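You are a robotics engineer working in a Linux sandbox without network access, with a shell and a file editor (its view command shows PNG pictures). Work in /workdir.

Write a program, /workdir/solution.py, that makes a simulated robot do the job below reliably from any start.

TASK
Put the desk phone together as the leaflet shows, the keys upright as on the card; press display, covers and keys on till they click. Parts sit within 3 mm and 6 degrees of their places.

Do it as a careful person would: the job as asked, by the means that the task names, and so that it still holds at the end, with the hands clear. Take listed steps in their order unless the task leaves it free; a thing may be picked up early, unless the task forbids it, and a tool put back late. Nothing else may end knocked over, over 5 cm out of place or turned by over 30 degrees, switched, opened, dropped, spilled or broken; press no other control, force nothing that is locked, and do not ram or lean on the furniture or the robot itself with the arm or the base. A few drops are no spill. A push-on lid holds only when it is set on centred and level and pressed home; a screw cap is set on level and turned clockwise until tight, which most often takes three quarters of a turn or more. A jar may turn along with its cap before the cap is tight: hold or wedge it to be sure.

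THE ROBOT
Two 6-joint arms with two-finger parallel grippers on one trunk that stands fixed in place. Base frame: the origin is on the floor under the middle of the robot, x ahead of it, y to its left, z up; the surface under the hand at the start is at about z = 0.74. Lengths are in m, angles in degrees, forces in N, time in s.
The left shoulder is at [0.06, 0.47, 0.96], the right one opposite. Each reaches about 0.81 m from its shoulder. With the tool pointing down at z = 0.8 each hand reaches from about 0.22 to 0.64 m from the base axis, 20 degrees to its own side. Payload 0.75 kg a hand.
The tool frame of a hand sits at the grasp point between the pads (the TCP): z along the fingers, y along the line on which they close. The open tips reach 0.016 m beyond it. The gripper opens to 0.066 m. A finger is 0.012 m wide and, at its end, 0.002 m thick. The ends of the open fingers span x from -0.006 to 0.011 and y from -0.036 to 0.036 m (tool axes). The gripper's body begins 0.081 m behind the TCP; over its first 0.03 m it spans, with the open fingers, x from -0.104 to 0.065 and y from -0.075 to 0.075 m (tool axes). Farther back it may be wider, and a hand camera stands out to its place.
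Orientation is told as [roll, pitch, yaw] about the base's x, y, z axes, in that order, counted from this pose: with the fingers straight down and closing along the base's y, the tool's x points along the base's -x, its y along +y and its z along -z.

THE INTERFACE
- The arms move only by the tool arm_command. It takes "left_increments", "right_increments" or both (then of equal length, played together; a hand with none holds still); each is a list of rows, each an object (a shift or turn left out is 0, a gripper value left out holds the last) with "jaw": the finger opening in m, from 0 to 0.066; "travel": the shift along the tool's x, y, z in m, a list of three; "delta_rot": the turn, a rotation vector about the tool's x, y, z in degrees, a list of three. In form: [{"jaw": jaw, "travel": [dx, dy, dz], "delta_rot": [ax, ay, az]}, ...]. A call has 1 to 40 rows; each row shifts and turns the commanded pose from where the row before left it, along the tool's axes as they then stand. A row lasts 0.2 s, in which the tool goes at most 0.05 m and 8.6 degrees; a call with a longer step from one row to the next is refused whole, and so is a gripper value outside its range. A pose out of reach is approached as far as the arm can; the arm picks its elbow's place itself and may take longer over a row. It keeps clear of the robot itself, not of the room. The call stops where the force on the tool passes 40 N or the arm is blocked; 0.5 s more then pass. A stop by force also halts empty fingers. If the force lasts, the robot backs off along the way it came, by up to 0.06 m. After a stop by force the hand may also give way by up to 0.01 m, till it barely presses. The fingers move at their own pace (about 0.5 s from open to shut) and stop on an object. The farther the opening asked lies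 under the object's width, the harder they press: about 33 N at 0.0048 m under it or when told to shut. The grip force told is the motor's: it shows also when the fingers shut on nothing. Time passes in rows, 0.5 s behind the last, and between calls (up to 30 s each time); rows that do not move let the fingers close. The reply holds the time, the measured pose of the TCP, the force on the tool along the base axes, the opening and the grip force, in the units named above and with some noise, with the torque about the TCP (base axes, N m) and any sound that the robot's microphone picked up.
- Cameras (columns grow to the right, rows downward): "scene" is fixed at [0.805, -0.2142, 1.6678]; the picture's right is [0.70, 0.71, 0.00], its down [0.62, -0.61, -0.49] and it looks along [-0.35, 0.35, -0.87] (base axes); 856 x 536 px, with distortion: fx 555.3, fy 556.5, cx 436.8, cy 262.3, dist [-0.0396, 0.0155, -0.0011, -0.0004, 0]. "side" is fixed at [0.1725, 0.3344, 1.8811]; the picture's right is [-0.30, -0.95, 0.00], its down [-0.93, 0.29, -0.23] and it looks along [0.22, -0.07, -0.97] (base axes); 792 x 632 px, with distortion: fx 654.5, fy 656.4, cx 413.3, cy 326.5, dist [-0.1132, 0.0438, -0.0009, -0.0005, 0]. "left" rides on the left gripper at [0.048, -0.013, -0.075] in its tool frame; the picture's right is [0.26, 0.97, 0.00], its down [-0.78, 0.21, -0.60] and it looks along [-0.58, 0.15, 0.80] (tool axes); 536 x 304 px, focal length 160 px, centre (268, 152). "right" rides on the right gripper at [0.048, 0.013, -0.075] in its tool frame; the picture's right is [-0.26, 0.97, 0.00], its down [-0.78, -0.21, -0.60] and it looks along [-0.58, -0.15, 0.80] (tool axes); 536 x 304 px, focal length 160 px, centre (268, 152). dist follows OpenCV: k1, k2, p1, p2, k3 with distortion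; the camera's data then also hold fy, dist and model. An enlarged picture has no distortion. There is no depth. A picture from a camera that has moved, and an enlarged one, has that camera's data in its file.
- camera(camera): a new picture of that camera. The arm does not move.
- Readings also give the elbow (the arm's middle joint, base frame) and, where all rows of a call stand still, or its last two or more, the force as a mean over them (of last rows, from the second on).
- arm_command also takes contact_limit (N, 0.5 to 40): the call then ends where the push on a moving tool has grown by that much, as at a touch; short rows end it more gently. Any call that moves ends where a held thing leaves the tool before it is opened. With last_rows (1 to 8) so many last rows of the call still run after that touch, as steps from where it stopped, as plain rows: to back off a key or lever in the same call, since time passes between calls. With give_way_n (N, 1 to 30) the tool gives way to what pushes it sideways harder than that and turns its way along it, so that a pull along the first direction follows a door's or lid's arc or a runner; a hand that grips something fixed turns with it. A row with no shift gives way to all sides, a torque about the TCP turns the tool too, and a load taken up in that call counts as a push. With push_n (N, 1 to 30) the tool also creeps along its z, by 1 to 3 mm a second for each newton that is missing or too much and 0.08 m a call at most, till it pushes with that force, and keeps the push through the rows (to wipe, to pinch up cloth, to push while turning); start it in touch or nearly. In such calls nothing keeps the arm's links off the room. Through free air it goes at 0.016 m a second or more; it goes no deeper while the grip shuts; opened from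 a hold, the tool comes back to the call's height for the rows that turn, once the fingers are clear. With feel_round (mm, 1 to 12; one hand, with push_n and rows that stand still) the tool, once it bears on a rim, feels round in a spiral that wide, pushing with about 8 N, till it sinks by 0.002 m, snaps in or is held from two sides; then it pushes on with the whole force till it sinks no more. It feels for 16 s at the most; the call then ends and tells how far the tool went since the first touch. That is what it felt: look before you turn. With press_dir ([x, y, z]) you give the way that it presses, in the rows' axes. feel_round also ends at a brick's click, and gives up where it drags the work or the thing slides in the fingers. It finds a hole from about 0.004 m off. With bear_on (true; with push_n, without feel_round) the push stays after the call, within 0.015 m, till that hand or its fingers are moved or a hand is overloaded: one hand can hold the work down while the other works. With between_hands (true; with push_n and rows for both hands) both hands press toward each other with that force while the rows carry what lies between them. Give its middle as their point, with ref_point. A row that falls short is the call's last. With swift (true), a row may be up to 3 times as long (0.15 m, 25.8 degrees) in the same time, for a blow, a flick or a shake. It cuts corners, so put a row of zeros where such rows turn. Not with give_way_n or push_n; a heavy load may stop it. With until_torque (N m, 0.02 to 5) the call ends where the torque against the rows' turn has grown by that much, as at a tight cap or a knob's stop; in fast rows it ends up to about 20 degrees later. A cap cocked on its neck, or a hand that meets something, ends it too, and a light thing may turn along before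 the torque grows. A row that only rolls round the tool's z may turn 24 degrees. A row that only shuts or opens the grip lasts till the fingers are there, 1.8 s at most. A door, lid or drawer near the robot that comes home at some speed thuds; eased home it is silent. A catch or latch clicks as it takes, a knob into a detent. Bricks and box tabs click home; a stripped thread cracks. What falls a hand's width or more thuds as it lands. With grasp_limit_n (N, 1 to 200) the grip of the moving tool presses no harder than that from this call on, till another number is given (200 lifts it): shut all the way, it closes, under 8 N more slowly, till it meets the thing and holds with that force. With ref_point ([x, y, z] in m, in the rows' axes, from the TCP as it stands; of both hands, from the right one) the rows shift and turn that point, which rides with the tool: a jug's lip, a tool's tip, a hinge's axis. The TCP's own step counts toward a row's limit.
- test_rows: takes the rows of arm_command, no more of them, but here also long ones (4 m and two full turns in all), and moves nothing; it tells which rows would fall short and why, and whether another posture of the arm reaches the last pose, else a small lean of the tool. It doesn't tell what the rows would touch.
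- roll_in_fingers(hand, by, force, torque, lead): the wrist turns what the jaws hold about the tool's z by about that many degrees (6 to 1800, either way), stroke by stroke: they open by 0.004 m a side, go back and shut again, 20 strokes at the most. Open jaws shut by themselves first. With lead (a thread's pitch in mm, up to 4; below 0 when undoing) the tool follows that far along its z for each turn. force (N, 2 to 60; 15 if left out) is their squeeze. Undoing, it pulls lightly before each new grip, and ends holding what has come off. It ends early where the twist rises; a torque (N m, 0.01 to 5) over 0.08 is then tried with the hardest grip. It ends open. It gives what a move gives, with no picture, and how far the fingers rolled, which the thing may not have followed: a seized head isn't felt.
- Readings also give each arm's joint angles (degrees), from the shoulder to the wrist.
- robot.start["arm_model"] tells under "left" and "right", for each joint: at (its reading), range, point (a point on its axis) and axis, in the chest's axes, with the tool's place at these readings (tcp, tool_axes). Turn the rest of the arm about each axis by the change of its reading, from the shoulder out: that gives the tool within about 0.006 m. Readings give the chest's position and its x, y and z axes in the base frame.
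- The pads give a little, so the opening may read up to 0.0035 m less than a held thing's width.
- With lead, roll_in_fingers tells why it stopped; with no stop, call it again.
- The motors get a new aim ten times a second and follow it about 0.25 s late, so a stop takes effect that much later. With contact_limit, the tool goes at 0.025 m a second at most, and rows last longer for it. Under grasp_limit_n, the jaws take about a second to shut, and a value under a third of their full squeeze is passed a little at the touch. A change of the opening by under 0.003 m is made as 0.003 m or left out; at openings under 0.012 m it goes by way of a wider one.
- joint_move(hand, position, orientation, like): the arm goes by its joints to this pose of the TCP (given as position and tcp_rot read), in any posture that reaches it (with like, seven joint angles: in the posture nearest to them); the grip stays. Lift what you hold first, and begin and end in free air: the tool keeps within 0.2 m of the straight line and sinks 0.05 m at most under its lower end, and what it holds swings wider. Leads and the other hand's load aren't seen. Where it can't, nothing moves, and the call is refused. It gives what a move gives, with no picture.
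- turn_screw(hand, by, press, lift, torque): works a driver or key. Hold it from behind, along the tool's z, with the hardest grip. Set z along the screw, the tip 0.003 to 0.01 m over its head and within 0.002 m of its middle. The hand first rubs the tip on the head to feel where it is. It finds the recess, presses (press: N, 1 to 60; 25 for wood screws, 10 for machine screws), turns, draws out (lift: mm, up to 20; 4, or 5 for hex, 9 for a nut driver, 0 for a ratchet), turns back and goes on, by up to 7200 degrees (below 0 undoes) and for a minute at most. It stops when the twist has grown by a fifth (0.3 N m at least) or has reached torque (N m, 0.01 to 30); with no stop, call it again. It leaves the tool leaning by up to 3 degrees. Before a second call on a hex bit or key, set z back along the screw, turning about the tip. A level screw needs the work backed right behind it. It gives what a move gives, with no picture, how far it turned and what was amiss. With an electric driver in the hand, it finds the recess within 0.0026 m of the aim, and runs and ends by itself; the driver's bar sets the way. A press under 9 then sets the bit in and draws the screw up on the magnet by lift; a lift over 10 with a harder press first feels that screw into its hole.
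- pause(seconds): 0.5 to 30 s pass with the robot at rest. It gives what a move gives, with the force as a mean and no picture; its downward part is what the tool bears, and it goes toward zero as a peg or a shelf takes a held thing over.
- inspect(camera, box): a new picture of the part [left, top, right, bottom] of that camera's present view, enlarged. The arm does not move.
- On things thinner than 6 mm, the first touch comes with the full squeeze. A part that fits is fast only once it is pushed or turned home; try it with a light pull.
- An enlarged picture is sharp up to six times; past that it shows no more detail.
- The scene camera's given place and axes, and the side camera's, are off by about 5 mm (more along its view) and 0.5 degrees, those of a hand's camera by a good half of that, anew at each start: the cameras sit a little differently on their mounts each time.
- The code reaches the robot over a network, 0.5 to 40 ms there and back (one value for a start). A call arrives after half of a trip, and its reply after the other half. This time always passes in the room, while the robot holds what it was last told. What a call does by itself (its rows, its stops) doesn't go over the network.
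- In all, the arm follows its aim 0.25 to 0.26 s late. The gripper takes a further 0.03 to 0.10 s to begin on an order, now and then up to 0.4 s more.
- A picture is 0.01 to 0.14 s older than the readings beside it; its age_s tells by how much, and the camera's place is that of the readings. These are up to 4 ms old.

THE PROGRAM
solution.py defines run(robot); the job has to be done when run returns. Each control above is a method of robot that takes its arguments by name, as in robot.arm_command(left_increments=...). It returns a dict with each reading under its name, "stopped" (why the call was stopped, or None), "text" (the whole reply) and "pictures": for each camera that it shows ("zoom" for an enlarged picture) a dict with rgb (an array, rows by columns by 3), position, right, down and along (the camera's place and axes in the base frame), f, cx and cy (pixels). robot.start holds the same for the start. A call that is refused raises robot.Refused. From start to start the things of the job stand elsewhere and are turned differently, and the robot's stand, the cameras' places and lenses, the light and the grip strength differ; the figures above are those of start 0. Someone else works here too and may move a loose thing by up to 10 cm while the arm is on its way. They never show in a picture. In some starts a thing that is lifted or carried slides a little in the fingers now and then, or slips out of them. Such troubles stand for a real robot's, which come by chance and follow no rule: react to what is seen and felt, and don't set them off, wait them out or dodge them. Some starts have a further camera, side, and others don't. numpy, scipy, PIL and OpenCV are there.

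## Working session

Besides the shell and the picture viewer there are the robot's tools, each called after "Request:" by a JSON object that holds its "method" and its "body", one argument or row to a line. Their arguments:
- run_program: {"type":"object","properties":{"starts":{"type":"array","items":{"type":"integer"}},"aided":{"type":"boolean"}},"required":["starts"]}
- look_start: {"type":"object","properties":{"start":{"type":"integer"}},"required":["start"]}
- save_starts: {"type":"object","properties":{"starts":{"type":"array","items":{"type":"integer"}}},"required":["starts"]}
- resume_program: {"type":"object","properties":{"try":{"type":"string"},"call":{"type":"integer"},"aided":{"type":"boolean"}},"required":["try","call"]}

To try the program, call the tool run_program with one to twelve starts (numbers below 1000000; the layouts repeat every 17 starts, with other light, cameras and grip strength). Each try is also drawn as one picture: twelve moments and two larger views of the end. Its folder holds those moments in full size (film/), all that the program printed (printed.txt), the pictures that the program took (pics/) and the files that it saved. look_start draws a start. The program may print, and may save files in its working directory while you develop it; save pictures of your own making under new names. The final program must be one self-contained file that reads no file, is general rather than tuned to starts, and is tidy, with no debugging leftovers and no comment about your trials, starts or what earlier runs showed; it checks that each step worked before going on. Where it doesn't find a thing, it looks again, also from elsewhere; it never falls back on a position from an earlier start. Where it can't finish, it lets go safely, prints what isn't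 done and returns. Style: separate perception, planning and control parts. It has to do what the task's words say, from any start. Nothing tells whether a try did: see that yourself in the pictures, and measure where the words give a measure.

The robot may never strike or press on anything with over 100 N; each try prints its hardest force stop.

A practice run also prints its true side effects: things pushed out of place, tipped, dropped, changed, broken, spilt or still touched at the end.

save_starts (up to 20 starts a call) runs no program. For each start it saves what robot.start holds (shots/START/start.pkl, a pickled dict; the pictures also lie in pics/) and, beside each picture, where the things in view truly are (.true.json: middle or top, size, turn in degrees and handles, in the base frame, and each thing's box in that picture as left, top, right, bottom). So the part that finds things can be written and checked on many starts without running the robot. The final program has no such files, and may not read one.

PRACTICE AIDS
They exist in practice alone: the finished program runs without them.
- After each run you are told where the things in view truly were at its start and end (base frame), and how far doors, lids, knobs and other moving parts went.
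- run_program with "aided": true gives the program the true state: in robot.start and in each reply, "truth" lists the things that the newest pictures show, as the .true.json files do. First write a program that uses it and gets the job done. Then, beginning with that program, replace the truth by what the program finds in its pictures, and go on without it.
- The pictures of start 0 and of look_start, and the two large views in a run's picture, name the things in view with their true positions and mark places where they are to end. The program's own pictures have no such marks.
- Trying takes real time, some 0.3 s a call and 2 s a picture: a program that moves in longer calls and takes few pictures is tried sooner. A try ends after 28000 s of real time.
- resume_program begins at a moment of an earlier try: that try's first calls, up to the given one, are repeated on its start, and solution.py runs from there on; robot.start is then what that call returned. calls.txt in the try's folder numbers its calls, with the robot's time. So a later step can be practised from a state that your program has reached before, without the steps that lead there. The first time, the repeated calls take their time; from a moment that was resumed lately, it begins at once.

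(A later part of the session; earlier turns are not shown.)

```bash
cd /workdir; cat src/k_run.py; cat src/i_crew.py
```

```text
class Job:
    """Goes through the leaflet's steps, and looks the table over whenever one goes wrong."""

    TRIES = 8  # for each part
    MISHAPS = (Trouble, ValueError, ArithmeticError)  # a useless picture can also upset the arithmetic

    def __init__(self, robot):
        self.crew = Crew(robot)
        self.scene, self.planner = self.crew.scene, self.crew.planner
        self.surveyor, self.fitter = Surveyor(self.crew), Fitter(self.crew)

    def prepare(self):
        self.crew.start()
        self.surveyor.calibrate()
        self.surveyor.find(self.scene.things.values())
        checkpoint("survey", self.crew)  #D

    def look_for(self, thing):
        if thing.fell:
            self.surveyor.recover(thing)
        self.surveyor.find([thing])
        if thing.lost and thing.frame is not None and not thing.fitted:
            self.surveyor.recover(thing)
        if thing.lost:
            raise Trouble(f"the {thing.name} is not to be found")

    def make_ready(self):
        """Sees to it that the hands are empty, that nothing is loose, and that the tub is within easy reach."""
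        self.look_for(self.scene.tub)
        if self.crew.load:
            self.fitter.put_away()
        self.fitter.press_loose_parts()
        shift = self.planner.tub_shift()
        if shift:
            self.fitter.slide_tub(shift)
            self.look_for(self.scene.tub)

    def install(self, thing):
        """Takes a part to its seat, by way of other spots if it has to be gripped anew."""
        covered = [self.scene.things[name] for name in thing.kind.shuts_in]
        for _ in range(7):
            self.look_for(thing)
            hides_them = covered and not thing.kind.shape.lies_flat(thing.frame)
            for part in () if hides_them else covered:
                self.fitter.check_again(part)
            plan = self.planner.plan(thing)
            if plan.side is None:
                thing.fall(thing.frame)
                raise Trouble(f"there is no way to take the {thing.name}")
            note("PLAN", thing.name, plan.side, "home" if plan.home else plan.end[:2, 3], "cost %.1f" % plan.cost, describe(plan))  #D
            load = self.fitter.pick(thing, plan)
            if load and not plan.home:
                self.fitter.set_down(plan.end)
            elif load and hides_them:
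                self.fitter.put_away()
            elif load:
                self.fitter.insert(thing, inverse(self.scene.base(thing).frame) @ plan.end)
            if thing.fitted:
                return
        raise Trouble(f"the {thing.name} did not get to its place")

    def missing(self):
        return [self.scene.things[name] for name in ORDER if not self.scene.things[name].fitted]

    def assemble(self):
        """Fits all parts in order; only a key that gives trouble waits for the other keys."""
        setbacks = collections.Counter()
        while missing := self.missing():
            keys = list(itertools.takewhile(lambda part: part.kind.name == "key", missing))
            thing = min(keys, key=lambda key: setbacks[key] // 2, default=missing[0])
            if setbacks[thing] >= self.TRIES:
                raise Trouble(f"the {thing.name} could not be fitted")
            try:
                self.make_ready()
                self.install(thing)
                checkpoint(thing.name, self.crew)  #D
            except self.MISHAPS as trouble:
                note("TROUBLE", trouble, "" if isinstance(trouble, Trouble) else "BUG " + __import__("traceback").format_exc())  #D
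                checkpoint("trouble%d" % setbacks.total(), self.crew)  #D
                print(f"Setback with the {thing.name}: {trouble}")
                setbacks[thing] += 1

    def finish(self):
        """Leaves the hands empty and clear of the table, and tells what is done."""
        for _ in range(3):
            with contextlib.suppress(*self.MISHAPS):
                if self.crew.load:
                    self.fitter.put_away()
                self.fitter.press_loose_parts()
            with contextlib.suppress(*self.MISHAPS):
                if not self.crew.load:
                    self.crew.park()
        faults = [f"the {thing.name} is not fitted" for thing in self.missing()]
        faults += ["a part has popped loose"] * self.fitter.count_loose()
        print("Not done: " + "; ".join(faults) if faults else "The phone is put together.")


def run(robot):
    robot = Rec(robot)  #D
    job = Job(robot)
    try:
        job.prepare()
        job.assemble()
    except Job.MISHAPS as trouble:
        print("Giving up:", trouble)
    job.finish()
    summary(job)  #D


# ======================================================================================
# The job
# ======================================================================================

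@dataclass
class Load:
    thing: Thing
    grasp: Grasp
    held: np.ndarray  # the thing's pose in the tool's frame

    def present_grasp(self):
        return replace(self.grasp, tool=inverse(self.held))


class Crew:
    """Both arms and what they know. One works at a time, while the other waits aside."""

    PARKS = {"left": pose((255, 650, 1000), FINGERS_DOWN), "right": pose((255, -400, 1000), FINGERS_DOWN)}

    def __init__(self, robot):
        self.link, self.scene = Link(robot), Scene()
        self.arms = {side: Arm(self.link, side) for side in ("left", "right")}
        self.planner = Planner(self.scene, {side: arm.hand for side, arm in self.arms.items()})
        self.working, self.load = None, None

    @property
    def arm(self):
        return self.arms[self.working]

    def start(self):
        for side in ("right", "left"):
            self.arms[side].jump(self.PARKS[side])

    def use(self, side):
        if self.working not in (None, side):
            self.park()
        self.working = side
        return self.arm

    def park(self):
        if self.working:
            self.travel(self.PARKS[self.working])
        self.working = None

    def travel(self, goal, jaw=Arm.OPEN, rest=0):
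        """Takes the working hand to a pose through the air, with its load if it has one."""
        arm, load = self.arm, self.load
        if arm.astray:
            arm.move(raised(arm.tool(), 40), 12)
            arm.jump(raised(arm.tool(), 10))
        opening = arm.gap() if load else max(arm.gap(), jaw)
        path = self.planner.route(arm.side, arm.tool(), goal, opening, load)
        arrived = arm.follow(path, None if load else jaw, rest)
        self.check_grip()
        if not arrived:
            raise Trouble("the arm was stopped on its way")

    def load_pose(self):
        return self.arm.tool() @ self.load.held

    def check_grip(self):
        if self.load and self.arm.gap() < self.load.grasp.width - 4.2:
            thing = self.load.thing
            thing.fall(self.load_pose())
            self.load = None
            raise Trouble(f"the {thing.name} has slipped out")

    def past_load(self, view):
        return view.behind(self.load.thing.kind.shape, view.tool @ self.load.held) if self.load else view

    def look_at(self, target, distance, points=None, margin=0.0, swerve=0.0, bearing=None):
        """Brings the nearer hand over a place and takes a picture; a loaded hand looks itself."""
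        sides = [self.working] if self.load else sorted(
            self.arms, key=lambda side: norm(self.arms[side].hand.kinematics.shoulder - target) - 120 * (side == self.working))
        side, tool = (self.planner.viewpoint(target, distance, sides, swerve) if bearing is None else
                      self.planner.side_view(target, distance, bearing, sides))
        if side is None:
            return None
        self.use(side)
        self.travel(tool, rest=1)
        return self.past_load(self.arm.look(points, margin))


class Surveyor:
    """Calibrates the hands and finds the parts."""

    SWEEPS = {"left": (680, 430, 180), "right": (-70, -320)}
    # Places of the camera, and the ways that its side of the hand faces.
    EYES_OVER_BOARD = (((-40, 0, 230), (-1, 0, 0)), ((0, 30, 160), (-0.3, 1, 0)), ((0, -30, 160), (-0.3, -1, 0)))
    EYES = {"left": (((460, 330, 1020), (-1, 0, 0)), ((300, 280, 960), (-0.5, 0, 1)), ((400, 650, 1020), (-1, 0.5, 0))),
            "right": (((330, -60, 1080), (0, 0, 1)), ((420, 30, 1020), (0, 0, 1)), ((520, -150, 1060), (0, 0, 1)),
                      ((300, -250, 1100), (0.5, 0, 1)), ((330, 60, 950), (-0.5, 0, 1)))}
    ENOUGH = 0.58  # support from which on a fit is believed

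    def __init__(self, crew):
        self.crew, self.scene = crew, crew.scene

    def view_from(self, side, eye, target, back, points=None, margin=0.0):
        hand = self.crew.arms[side].hand
        tool = hand.aimed(np.array(eye, float), target, np.array(back, float))
        if hand.room(tool) < 4 * DEG or self.scene.hand_clearance(tool, Arm.OPEN, ()) < -12:
            return None
        self.crew.use(side)
        self.crew.travel(tool, rest=1)
        return self.crew.arm.look(points, margin)

    # ---- calibration ----

    def calibrate(self):
        for arm in self.crew.arms.values():
            fingers = Fingers(arm.gap()).points
            tips = carry(arm.tool(), fingers[fingers[:, 2] > -7])
            any(arm.hand.find_mount([arm.picture(), arm.picture(tips, 6)], arm.gap()) for _ in range(3))
        for _ in range(3):
            for arm in self.crew.arms.values():
                arm.hand.errors = np.zeros(9)
            board = self.find_board()
            if board is not None and self.calibrate_on(board):
                return
        raise Trouble("the hands could not be calibrated on the board")

    def find_board(self):
        for x, y in ((380, 420), (380, 180), (380, 650), (540, 420), (540, 180), (360, 0)):
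            view = self.view_from("left", (min(x - 40, 450), max(y, 130), 1060), (x, y, TABLE), (-1, 0.27, 0))
            for guess in TableMap([view]).candidates(BOARD, KINDS["board"].tint)[:2] if view else ():
                fits = [(locate([view], [(BOARD, start)], view.tool[:3, 3], spread(7, 3.5)), start)
                        for start in (guess @ pose(turn=rot_z(turn * np.pi / 2)) for turn in range(4))]
                fit, start = max(fits, key=lambda pair: pair[0].support)
                note("board", x, y, [round(f.support, 2) for f, _ in fits])  #D
                if fit.support > 0.45:
                    return levelled(fit.motion @ start)
        return None

    def calibrate_on(self, board):
        """Views the board from many sides. The last view tells whether it has lain still."""
        over = [(board[:3, 3] + offset, back) for offset, back in self.EYES_OVER_BOARD]
        stations = [("left", *eye) for eye in (*over, *self.EYES["left"])]
        stations += [("right", *eye) for eye in self.EYES["right"]] + stations[:1]
        sightings = []
        for number, (side, eye, back) in enumerate(stations):
            hand = self.crew.arms[side].hand
            first = all(sighting.hand is not hand for sighting in sightings)
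            view = self.view_from(side, eye, board[:3, 3], back, carry(board, BOARD.corners), 60 if first else 25)
            if view is None:
                continue
            prior = spread(7, 3.5) if first else spread(5, 1.5)
            found = locate([view], [(BOARD, board)], view.tool[:3, 3], prior).motion @ board
            fit = refine([view], [(BOARD, found)], found[:3, 3], spread(10, 3), reaches=(4, 3, 3))
            found = fit.motion @ found
            note("cal", side, round(fit.support, 2), off(found, board), quiet=True)  #D
            if number == len(stations) - 1 and (fit.support < self.ENOUGH or gap_between(found, board)[0] > 3):
                return False
            if fit.support >= self.ENOUGH:
                sightings.append(Sighting.of(hand, view, found, fit.information))
                board = calibrate(sightings, board)
        note("errors", [(a.hand.errors[:6] / DEG, a.hand.errors[6:]) for a in self.crew.arms.values()], len(sightings))  #D
        return all(sum(s.hand is arm.hand for s in sightings) >= 3 for arm in self.crew.arms.values())

    # ---- finding parts ----

    def find(self, things):
        """Looks for those of the things that are lost: round where they were, then everywhere."""
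        for attempt in range(5):
            lost = [thing for thing in things if thing.lost]
            if not lost:
                return
            note("FIND", attempt, [thing.name for thing in lost] if len(lost) < 20 else "all")  #D
            if self.crew.load or (attempt % 2 == 0 and all(thing.frame is not None for thing in lost)):
                table_map = TableMap([view for thing in lost for view in self.around(thing.frame, attempt) if view])
            else:
                table_map = self.sweep(attempt)
            guesses = self.guesses(table_map, lost, attempt)
            if self.scene.map is None:
                self.scene.use_map(table_map)
            for kind, guess in sorted(guesses, key=lambda pair: pair[1][1, 3]):
                if any(thing.lost and thing.kind.name == kind.name for thing in lost):
                    self.examine(kind, guess, (0, 0.6, -0.6)[attempt % 3])

    def around(self, frame, attempt):
        for turn in (0, 120, 240):
            aside = rot_z((turn + 40 * attempt) * DEG)[:, 0] * (60 + 15 * attempt)
            yield self.crew.look_at(levelled(frame)[:3, 3] + aside, 290)

    def sweep(self, attempt):
        views, aside = [], (0, 0, 60, -60, 100)[attempt]
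        for side in sorted(self.SWEEPS, key=lambda side: side != self.crew.working):
            for row, y in enumerate(self.SWEEPS[side]):
                for x in (260, 390, 520, 650)[::-1 if row % 2 else 1]:
                    eye = (np.clip(x - 40, 260, 418 + 0.1 * x), aside + (y if x < 500 or y != -70 else -170), 1040)
                    back = (-1, 0.27 if side == "left" else -0.27, 0)
                    views.append(self.view_from(side, eye, (x, y + aside, TABLE), back))
        return TableMap([view for view in views if view])

    def guesses(self, table_map, lost, spare):
        """Where on a map the lost things may lie, the largest first; with some spare guesses."""
        for body in self.scene.bodies(self.crew.load and self.crew.load.thing):
            table_map.claim(*body)
        guesses = []
        for kind in KINDS.values():
            count = sum(thing.kind.name == kind.name for thing in lost)
            for rank, guess in enumerate(table_map.candidates(kind.shape, kind.tint)[:count + spare] if count else ()):
                guesses.append((kind, guess))
                if rank < count:
                    table_map.claim(kind.shape, guess)
        return guesses

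    def examine(self, kind, guess, swerve):
        """Takes a close look at a guess, and enters the thing in the scene if it is there."""
        shape, size = kind.shape, kind.size
        view = self.crew.look_at(carry(guess, shape.middle), 150 + 0.8 * size, carry(guess, shape.corners), 14, swerve)
        if view is None:
            return
        parts = self.scene.phone_parts() if kind.name == "tub" else [(shape, np.eye(4))]
        turns = (0, 45, 90, 135) if size < 20 else (0, 90, 180, 270) if size > 130 else (0, 180)[:3 - min(kind.turns, 2)]
        prior = spread((5, 5, 1.5), (0.4, 0.4, 15 if size < 20 else 3))
        starts = [guess @ pose(turn=rot_z(turn * DEG)) for turn in turns]
        fits = [(locate([view], [(part, start @ place) for part, place in parts], carry(start, shape.middle), prior), start)
                for start in starts]
        fit, start = max(fits, key=lambda pair: pair[0].support)
        name, frame = kind.name, fit.motion @ start
        shown("examine " + kind.name, view, [(shape, frame)], [round(f.support, 2) for f, _ in fits], frame, kind)  #D
        if fit.support >= self.ENOUGH and kind.name == "key":
            name, frame = read_key(view, frame)
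        if fit.support >= self.ENOUGH and name and (name == "tub" or not self.scene.things[name].fitted):
            self.scene.enter(self.scene.things[name], levelled(frame))

    # ---- finding a part that has fallen ----

    def recover(self, thing):
        """Looks for a part that may lie any way up, on the table or on other things."""
        for place, radius in self.likely_places(thing):
            self.rummage(thing, np.r_[place[:2], TABLE + 15], radius)
            if not thing.lost:
                return

    def likely_places(self, thing):
        """Circles to search: where it fell, patches nearby, all over the phone, patches anywhere."""
        def patches(table_map):
            return [(guess[:3, 3], 25) for _, guess in self.guesses(table_map, [thing], 2)]

        yield carry(thing.frame, thing.kind.shape.middle), 45
        yield from patches(TableMap([view for view in self.around(thing.frame, 0) if view]))
        quarters = carry(self.scene.tub.frame, TUB.corners[::2] * 0.55)
        yield from ((place, 75) for place in sorted(quarters, key=lambda place: norm(place - thing.frame[:3, 3])))
        yield from patches(self.sweep(0))

    def from_all_sides(self, thing, place, radius):
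        """Views of a circle in which all that is known, but for one thing, is left out."""
        points = place + radius * QUARTER_TURNS[:, 0] * (1, 1, min(20 / radius, 1))
        views = [self.crew.look_at(place, 150 + 0.7 * radius, points, 3, bearing=(45 + 90 * i) * DEG) for i in range(4)]
        return [explain_away(view, self.scene.bodies(thing), place) for view in views if view]

    def possible_lies(self, thing, place, radius, count=200000):
        """Very many poses of its middle in which a fallen part could lie within a circle."""
        shape, random = thing.kind.shape, np.random.default_rng(0)

        def turned(ways, yaw, tilt):
            yaws, tilts = (random.normal(0, np.multiply(sigma, DEG), (count, 3)) for sigma in ((0, 0, yaw), (tilt, tilt, 0)))
            return (Rotation.from_rotvec(yaws) * Rotation.from_rotvec(tilts)).as_matrix() @ random.choice(ways, count)

        faces, steep = thing.kind.faces, min(30, 1200 / thing.kind.size)
        turns = np.vstack([turned([thing.frame[:3, :3]], 10, 8), turned(faces, 360, 0), turned(faces, 360, steep)])
        middles = random.uniform((*place[:2] - radius, TABLE), (*place[:2] + radius, TABLE + 62), (len(turns), 3))
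        depth = np.abs(turns[:, 2]) @ (shape.high - shape.middle)
        room = self.scene.clearance(middles, self.scene.bodies(thing), 60)
        possible = ((middles[:, 2] - depth > TABLE - 4) & (room > -max(shape.distance(shape.middle), 0) - 1.5)
                    & (room < depth + 0.2 * thing.kind.size))
        return poses(middles[possible], turns[possible])

    def rummage(self, thing, place, radius):
        """Searches a circle for a fallen part, and takes a closer look at the likeliest find."""
        kind, others = thing.kind, self.scene.bodies(thing)
        shape, lies = KINDS[kind.name].shape, self.possible_lies(thing, place, radius)
        views = self.from_all_sides(thing, place, radius + kind.size) if len(lies) else []
        if len(views) < 2:
            return
        frames = [*sift(views, shape, lies) @ pose(-shape.middle), self.scene.seats(thing)[0]]
        best = max((Verdict(views, shape, frame, others, 2) for frame in frames), key=lambda verdict: verdict.evidence)
        rummaged("wide", thing, views, best, others, place, radius, len(lies))  #D
        promising = best.support > self.ENOUGH - 0.12
        views = self.from_all_sides(thing, carry(best.frame, shape.middle), kind.size + 10) if promising else []
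        if len(views) < 2:
            return
        frame, half = Verdict(views, shape, best.frame, others, 3, locate).frame, shape.high - shape.middle
        alike = [frame @ shape.turned(turn) for turn in QUARTER_TURNS if (np.abs(turn) @ half < 1.3 * half).all()]
        verdicts = [Verdict(views, shape, way, others, 2) for way in alike if kind.tumbles or not turns_to_go(way)]
        name, best = self.read_fallen_key(views, verdicts) if kind.name == "key" else (None, None)
        best = best or max(verdicts, key=lambda verdict: verdict.evidence)
        rummaged("close " + str(name), thing, views, best, others, place, radius, sorted(round(v.support, 2) for v in verdicts)[::-1][:9])  #D
        found = self.scene.things.get(name, thing)
        if best.support >= self.ENOUGH and best.evidence > 35 and not found.fitted:
            self.scene.enter(found, shape.settled(best.frame))

    @staticmethod
    def read_fallen_key(views, verdicts):
        """A key's name and the way that it lies. If no print shows, that is where it was least seen."""
        def facing(view, frame):
            return unit(view.eye - frame[:3, 3]) @ frame[:3, 2]

        for verdict in sorted(verdicts, key=lambda verdict: -verdict.support):
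            for view, frame in zip(views, verdict.frames):
                name, upright = read_key(view, frame) if facing(view, frame) > 0.35 else (None, None)
                if name and gap_between(upright, frame)[1] < 90 * DEG:
                    return name, verdict
        return None, max(verdicts, key=lambda verdict: verdict.support - 0.12 * max(facing(view, verdict.frame) for view in views))
```

```bash
cd /workdir; cat src/g_control.py; cat src/e_hand.py
```

```text
# ======================================================================================
# Control
# ======================================================================================

class Trouble(Exception):
    """A step did not work out; the table has to be looked over before another try."""


class Link:
    """The robot's calls, the newest readings that they gave, and the sounds heard so far."""

    def __init__(self, robot):
        self.robot, self.readings = robot, robot.start
        self.clicks = self.pops = 0  # a part pops when it comes loose again

    def call(self, name, **arguments):
        try:
            reply = getattr(self.robot, name)(**arguments)
        except self.robot.Refused as refusal:
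            raise Trouble(f"{name} was refused: {refusal}") from refusal
        if "left_position" in reply:
            self.readings = reply
        heard = str(reply.get("heard"))
        self.clicks += heard.count("snap") + heard.count("click")
        self.pops += heard.count("pop")
        return reply


class Arm:
    """Moves one arm in true coordinates, making up for its joints' friction."""

    OPEN = 66.0
    STILL = {"travel": [0, 0, 0]}
    LEAST_MOVE = np.array([0.03, 0.05, 0.1, 0.08, 0.08, 0.15]) * DEG
    LEARNING = np.array([0.2, 0.6, 0.3, 0.25, 0.3, 0.2])  # share of a miss that is put down to the lag
    STIFFNESS = np.array([300, 330, 200, 100, 100, 50]) * 1000.0  # N mm per radian

    def __init__(self, link, side):
        self.link, self.side, self.hand = link, side, Hand(side)
        self.lens = link.robot.start["pictures"][side]
        self.reading_bias = self.told_tool()[:3, 3] - self.hand.told_tool(self.lens)[:3, 3]
        self.aim = self.joints()  # what the motors were last told
        self.astray = True  # after a stop, the aim is known only roughly
        self.learnt_lag = np.zeros((2, 6))

    def reading(self, name):
        return self.link.readings[f"{self.side}_{name}"]

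    def told_tool(self):
        turn = Rotation.from_euler("xyz", self.reading("tcp_rot"), degrees=True).as_matrix()
        return pose(1000 * np.array(self.reading("position")), turn @ FINGERS_DOWN)

    def joints(self):
        return self.hand.kinematics.joints(shifted(self.told_tool(), -self.reading_bias))

    def tool(self):
        return self.hand.tool(self.joints())

    def gap(self):
        return 1000 * self.reading("finger_gap")

    def force(self):
        return np.array(self.link.readings.get(f"{self.side}_mean force", self.reading("contact_force")))

    # ---- pictures ----

    def picture(self, points=None, margin=0.0):
        """The whole view, or the part of it that holds the points and a margin round them."""
        if points is None:
            return self.link.call("camera", camera=self.side)["pictures"][self.side]
        whole = self.blank_view()
        pixels = whole.pixels(points)
        border = margin * whole.f / norm(points - whole.eye).min()
        low, high = np.maximum(pixels.min(0) - border, 0), np.minimum(pixels.max(0) + border, whole.size)
        half = whole.size / 2 * np.clip(((high - low) / whole.size).max(), 1 / 6, 1)
        middle = np.clip((low + high) / 2, half, whole.size - half)
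        frame = np.r_[middle - half, middle + half].round().astype(int)
        return self.link.call("inspect", camera=self.side, box=frame.tolist())["pictures"]["zoom"]

    def blank_view(self):
        """What the camera covers as the hand now stands, without taking a picture."""
        view = View(self.lens, self.tool() @ self.hand.mount)
        view.tool = self.tool()
        Fingers(self.gap()).cover(view, view.tool)
        return view

    def look(self, points=None, margin=0.0):
        picture = self.picture(points, margin)
        offset = self.told_tool()[:3, 3] - self.hand.told_tool(picture)[:3, 3]
        self.reading_bias = self.reading_bias + 0.1 * np.clip(offset - self.reading_bias, -0.5, 0.5)
        return self.hand.view(picture, self.gap())

    # ---- motion ----

    def lag(self, q):
        """How far each joint trails its aim while its angle falls (row 0) or rises (row 1)."""
        load = (self.hand.kinematics.UPPER * np.sin(q[1]) + self.hand.kinematics.FORE * np.sin(q[1] + q[2]) - 450) / 100
        usual = np.array([[-0.13, -2.35 - 0.5 * load, -0.9 - 0.1 * load, -0.13, -0.25, -0.18],
                          [0.17, -0.18 - 0.16 * load, 0.03 - 0.05 * load, 0.17, 0.22, 0.2]])
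        return usual * DEG + self.learnt_lag

    def play(self, aims, jaw=None, rest=0):
        """Sends joint aims as rows. Returns False if a stop cut them short."""
        rows, kinematics = [], self.hand.kinematics
        for aim in aims:
            aim = np.minimum(aim, kinematics.HIGHEST - 0.1 * DEG)
            before, after = kinematics.tool(self.aim), kinematics.tool(aim)
            distance, angle = gap_between(before, after)
            count = int(max(distance / 49, angle / (8.5 * DEG))) + 1
            shift, turn = (after - before)[:3, 3] / count, rot_vector(inverse(before) @ after) / count
            for i in range(count):
                axes = before[:3, :3] @ rot(i * turn)
                rows.append({"travel": (shift @ axes / 1000).tolist(), "delta_rot": (turn / DEG).tolist()})
            self.aim = aim
        rows += [self.STILL] * max(rest, 0 if rows else 1)
        if jaw is not None:
            rows[0] = {**rows[0], "jaw": float(np.clip(jaw, 0, self.OPEN)) / 1000}
        for first in range(0, len(rows), 40):
            reply = self.link.call("arm_command", **{f"{self.side}_increments": rows[first:first + 40]})
            if reply["stopped"] or "out of reach" in reply["text"]:
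                self.aim, self.astray = self.joints(), True
                return False
        return True

    def jump(self, tool):
        """A move through free air that also sets the motors' aim to a known value."""
        aim = self.hand.joints(tool)
        told = self.hand.kinematics.tool(aim)
        angles = Rotation.from_matrix(told[:3, :3] @ FINGERS_DOWN).as_euler("xyz", degrees=True)
        self.link.call("joint_move", hand=self.side, position=(told[:3, 3] / 1000).tolist(), orientation=angles.tolist())
        self.aim, self.astray = aim, False

    def follow(self, path, jaw=None, rest=0, extra=np.zeros(6)):
        """Leads the joints along a path; one that has next to no way to go is left alone."""
        stands, aim, aims = self.joints(), self.aim, []
        rising, run = np.zeros(6, int), np.zeros(6)
        for q in path:
            moves = np.abs(q - stands) > self.LEAST_MOVE
            now = np.where(moves, q > stands, rising)
            run = np.where(now == rising, run, 0) + moves * np.abs(q - stands)
            rising, stands = now, np.where(moves, q, stands)
            aim = np.where(moves, q + self.lag(q)[rising, np.arange(6)] + extra, aim)
            aims.append(aim)
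        if not self.play(aims, jaw, rest):
            return False
        miss = np.clip(stands - self.joints(), -0.9 * DEG, 0.9 * DEG) * (run > 0.6 * DEG) * (self.force()[2] < 4)
        self.learnt_lag[rising, np.arange(6)] += self.LEARNING * miss
        self.learnt_lag = np.clip(self.learnt_lag, -1.5 * DEG, 1.5 * DEG)
        return True

    def move(self, target, stride=35, jaw=None, rest=0):
        return self.follow(self.hand.line(self.tool(), target, stride), jaw, rest)

    def fine_step(self, target, point, lever):
        """The joint step to a near pose that leaves the elbow alone, and what each joint does.

        A turn counts as much as the shift that it makes at the end of the lever.
        """
        tool, weight = self.tool(), np.repeat((1.0, lever), 3)
        slopes = self.hand.slopes(self.joints(), point) * weight[:, None] * (1, 1, 0, 1, 1, 1)
        wanted = weight * step_from(target @ inverse(tool), carry(tool, point))
        return np.linalg.lstsq(slopes, wanted, rcond=1e-6)[0], slopes

    def line_up(self, target, point, lever, tolerance, tries):
        """Sets waist and wrist so that the shoulder alone will lower the tool to the target.

        Shoulder and elbow jump when they reverse, so they take no part.
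        """
        extra = np.zeros(6)
        for _ in range(tries):
            before = self.joints()
            step, slopes = self.fine_step(target, point, lever)
            step[1] = 0
            if norm(slopes @ step) < tolerance or not self.follow([before + step], extra=extra):
                return
            done = self.joints() - before
            extra = np.where(np.abs(done) < 0.4 * np.abs(step), extra + np.clip(step - done, -0.2 * DEG, 0.2 * DEG), 0)

    def lower(self, target, point):
        """Lowers the point to the target's height by the shoulder alone. Returns what is left."""
        def above():
            return (carry(self.tool(), point) - carry(target, point))[2]

        if above() > 0.4:
            q = self.joints()
            step = np.eye(6)[1] * above() / -self.hand.slopes(q, point)[2, 1]
            self.follow([q + share * step for share in eased(above() / 4)])
        return above()

    def push(self, newtons, point):
        """Bears down harder with a point that already rests on something, easing any pull to the side."""
        sideways = self.force() * (1, 1, 0)
        change = newtons * UP - 0.6 * sideways * max(1 - 3 / (norm(sideways) + 0.1), 0)
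        step = -change @ self.hand.slopes(self.joints(), point)[:3] / self.STIFFNESS
        return self.play([self.aim + step / 2, self.aim + step], rest=1)

    def feel_round(self, radius):
        """Lets the robot feel for the hole under the load. Its aim is then where it stands."""
        down = self.told_tool()[:3, :3].T @ -UP
        self.link.call("arm_command", **{f"{self.side}_increments": [self.STILL] * 2},
                       push_n=8, feel_round=radius, press_dir=down.tolist())
        self.aim, self.astray = self.joints(), True

    def relax(self):
        """Takes any push off, so that the joints' friction alone holds the arm."""
        q = self.joints()
        self.play([(self.aim + q + self.lag(q).mean(0)) / 2, q + self.lag(q).mean(0)])

    def grip(self, jaw):
        self.play([], jaw)
        return self.gap()


class Fingers:
    """The two wedge-shaped fingers in the tool frame, at a given opening."""

    TIP = np.array([4.0, 0.0, 15.3])  # middle of the line between the fingertips
    CORNER = np.array([8.0, 0.0, 15.5])  # where the shut fingers first touch what they press
    # Points are (x, distance outward of the tip's inner edge, z).
    LINES = (((8.82, 1.57, 15.57), (14.61, 15.26, -14.43), 25),
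             ((-0.74, -0.18, 14.8), (-18.78, 4.9, -35.2), 30),
             ((0.26, -0.18, 14.8), (7.82, 0.08, 15.57), 14),
             ((9.4, 0.38, 12.57), (16.53, 4.14, -24.43), 12))
    # Convex pieces as rows of (x, z, inner face, outer face): blade, knuckle and root.
    PIECES = (((8.9, 15.6, 0, 1.5), (-0.8, 14.9, -0.2, 1.5), (19.5, -39, 5.5, 26.5),
               (-25.5, -53, 6.6, 28), (-23, -60, 7, 28), (20, -60, 7, 28)),
              tuple((20 + 8.7 * np.cos(a), -51 + 8.7 * np.sin(a), 6, 27.5) for a in np.arange(12) * np.pi / 6),
              ((20.5, -59, 7, 29), (-22, -59, 7, 29), (-22, -85, 7, 36), (17, -80, 7, 36)))

    def __init__(self, gap):
        def both(points):
            return [(np.array(points, float) + (0, gap / 2, 0)) * (1, side, 1) for side in (1, -1)]

        lines = [(a, b, count) for *ends, count in self.LINES for a, b in both(ends)]
        self.points = np.vstack([a + np.outer((np.arange(n) + 0.5) / n, b - a) for a, b, n in lines])
        self.along = np.vstack([np.tile(unit(b - a), (n, 1)) for a, b, n in lines])
        self.pieces = [hull for piece in self.PIECES
                       for hull in both([(x, y, z) for x, z, *faces in piece for y in faces])]

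    def edges_from(self, eye):
        return self.points, self.points, np.ones(len(self.points)), np.full(len(self.points), ANY)

    def hides(self, eye, points):
        return np.zeros(len(points), bool)

    def cover(self, view, tool):
        mask = np.zeros(view.covered.shape, np.uint8)
        for hull in self.pieces:
            pixels = np.clip(view.pixels(carry(tool, hull)), -20000, 20000)
            cv2.fillConvexPoly(mask, cv2.convexHull(pixels.round().astype(np.int32)), 1)
        width = 3 + 2 * round(view.f / 350)
        view.covered = cv2.dilate(mask, np.ones((width, width), np.uint8)) > 0


class Hand:
    """Where an arm's tool and camera truly are for given motor readings."""

    ERROR_SPREAD = np.r_[np.array([1, 0.5, 0.7, 2.5, 1.5, 4]) * DEG, 1.5, 1.5, 1.2]

    def __init__(self, side):
        sign = 1 if side == "left" else -1
        self.kinematics = Kinematics((60, 470 * sign, 960))
        along = unit(np.array([-0.5767, 0.1528 * sign, 0.8025]))
        right = unit(np.cross(along, UP))
        self.told_mount = pose((48.1, -12.9 * sign, -75), np.c_[right, np.cross(along, right), along])
        self.mount = self.told_mount
        self.errors = np.zeros(9)  # joint offsets, then a shift of the shoulder

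    def tool(self, q, errors=None):
        errors = self.errors if errors is None else errors
        return shifted(self.kinematics.tool(q + errors[:6]), errors[6:])

    def joints(self, tool):
        return self.kinematics.joints(shifted(tool, -self.errors[6:]), Kinematics.STRETCH) - self.errors[:6]

    def slopes(self, q, point):
        """How a point that rides on the tool shifts, and how the tool turns, with each joint."""
        tool = self.tool(q)
        return np.array([step_from(self.tool(q + nudge) @ inverse(tool), carry(tool, point))
                         for nudge in 1e-5 * np.eye(6)]).T / 1e-5

    def room(self, tool):
        """How far the joints are from their ends at a pose, and the elbow from being straight."""
        q = self.joints(tool)
        return np.minimum(self.kinematics.room(q), q[..., 2] + self.errors[2] - 16.5 * DEG)

    def line(self, start, end, stride):
        """Joint angles along a straight way of the tool, a stride apart."""
        distance, angle = gap_between(start, end)
        turn = rot_vector(inverse(start) @ end)
        return [self.joints(pose(start[:3, 3] + s * (end - start)[:3, 3], start[:3, :3] @ rot(s * turn)))
                for s in eased(max(distance / stride, angle / (7 * DEG)))]

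    def swing(self, start, end):
        """Joint angles along a way on which all joints turn evenly."""
        tools = [self.tool(start + s * (end - start)) for s in np.linspace(0, 1, 7)]
        distance, angle = 6 * np.max([gap_between(a, b) for a, b in zip(tools, tools[1:])], 0)
        return [start + s * (end - start) for s in eased(max(distance / 42, angle / (7.5 * DEG)))]

    def aimed(self, eye, target, back):
        """The tool's pose that shows a target clear of the fingers, its camera's side to the back."""
        z = unit(np.subtract(target, eye))
        x = unit(back - z * (z @ back))
        turn = np.c_[x, np.cross(z, x), z] @ rot_y(12 * DEG)
        return pose(eye - turn @ self.mount[:3, 3], turn)

    def told_tool(self, picture):
        return camera_pose(picture) @ inverse(self.told_mount)

    def view(self, picture, gap):
        q = self.kinematics.joints(self.told_tool(picture))
        view = View(picture, self.tool(q) @ self.mount)
        view.joints, view.tool = q, self.tool(q)
        Fingers(gap).cover(view, view.tool)
        return view

    def find_mount(self, pictures, gap):
        """Learns how the camera sits from where the fingers show in its pictures."""
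        views = [View(picture, self.told_mount) for picture in pictures]
        fit = locate(views, [(Fingers(gap), np.eye(4))], self.told_mount[:3, 3], spread(3, 0.25))
        if fit.support > 0.5:
            self.mount = inverse(fit.motion) @ self.told_mount
        return fit.support > 0.5


@dataclass
class Sighting:
    """A landmark's pose in a hand's camera, and a matrix that whitens errors against it."""
    hand: Hand
    joints: np.ndarray
    seen: np.ndarray
    whiten: np.ndarray

    @classmethod
    def of(cls, hand, view, found, information):
        """The information is that of a motion about the landmark's origin, in base axes."""
        axes = np.kron(np.eye(2), found[:3, :3])
        lever = np.eye(6)
        lever[:3, 3:] = -np.cross(np.eye(3), found[:3, 3] - view.eye)
        noise = np.linalg.inv(information + 1e-9 * np.eye(6)) + lever @ spread(0.3, 0.12) @ lever.T
        whiten = np.linalg.inv(np.linalg.cholesky(axes.T @ noise @ axes))
        return cls(hand, view.joints, inverse(view.camera) @ found, whiten)

    def miss(self, errors, landmark):
        off = inverse(self.hand.tool(self.joints, errors) @ self.hand.mount @ self.seen) @ landmark
        return self.whiten @ np.r_[off[:3, 3], cv2.Rodrigues(off[:3, :3])[0][:, 0]]


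def calibrate(sightings, landmark):
    """Sets the hands' errors so that all sightings agree on one landmark that lies level."""
    hands = list({id(s.hand): s.hand for s in sightings}.values())

    def placed(x):
        return flat_pose(x[0], x[1], landmark[2, 3], x[2])

    def misses(x):
        errors = x[3:].reshape(-1, 9) * Hand.ERROR_SPREAD
        each = [s.miss(errors[hands.index(s.hand)], placed(x)) for s in sightings]
        return np.concatenate([x[3:]] + [miss / (1 + miss @ miss / 12) ** 0.25 for miss in each])

    start = np.r_[landmark[:2, 3], yaw_of(landmark), np.ravel([h.errors / Hand.ERROR_SPREAD for h in hands])]
    x = least_squares(misses, start, x_scale="jac", max_nfev=25).x
    for hand, errors in zip(hands, x[3:].reshape(-1, 9)):
        hand.errors = errors * Hand.ERROR_SPREAD
    return placed(x)
```

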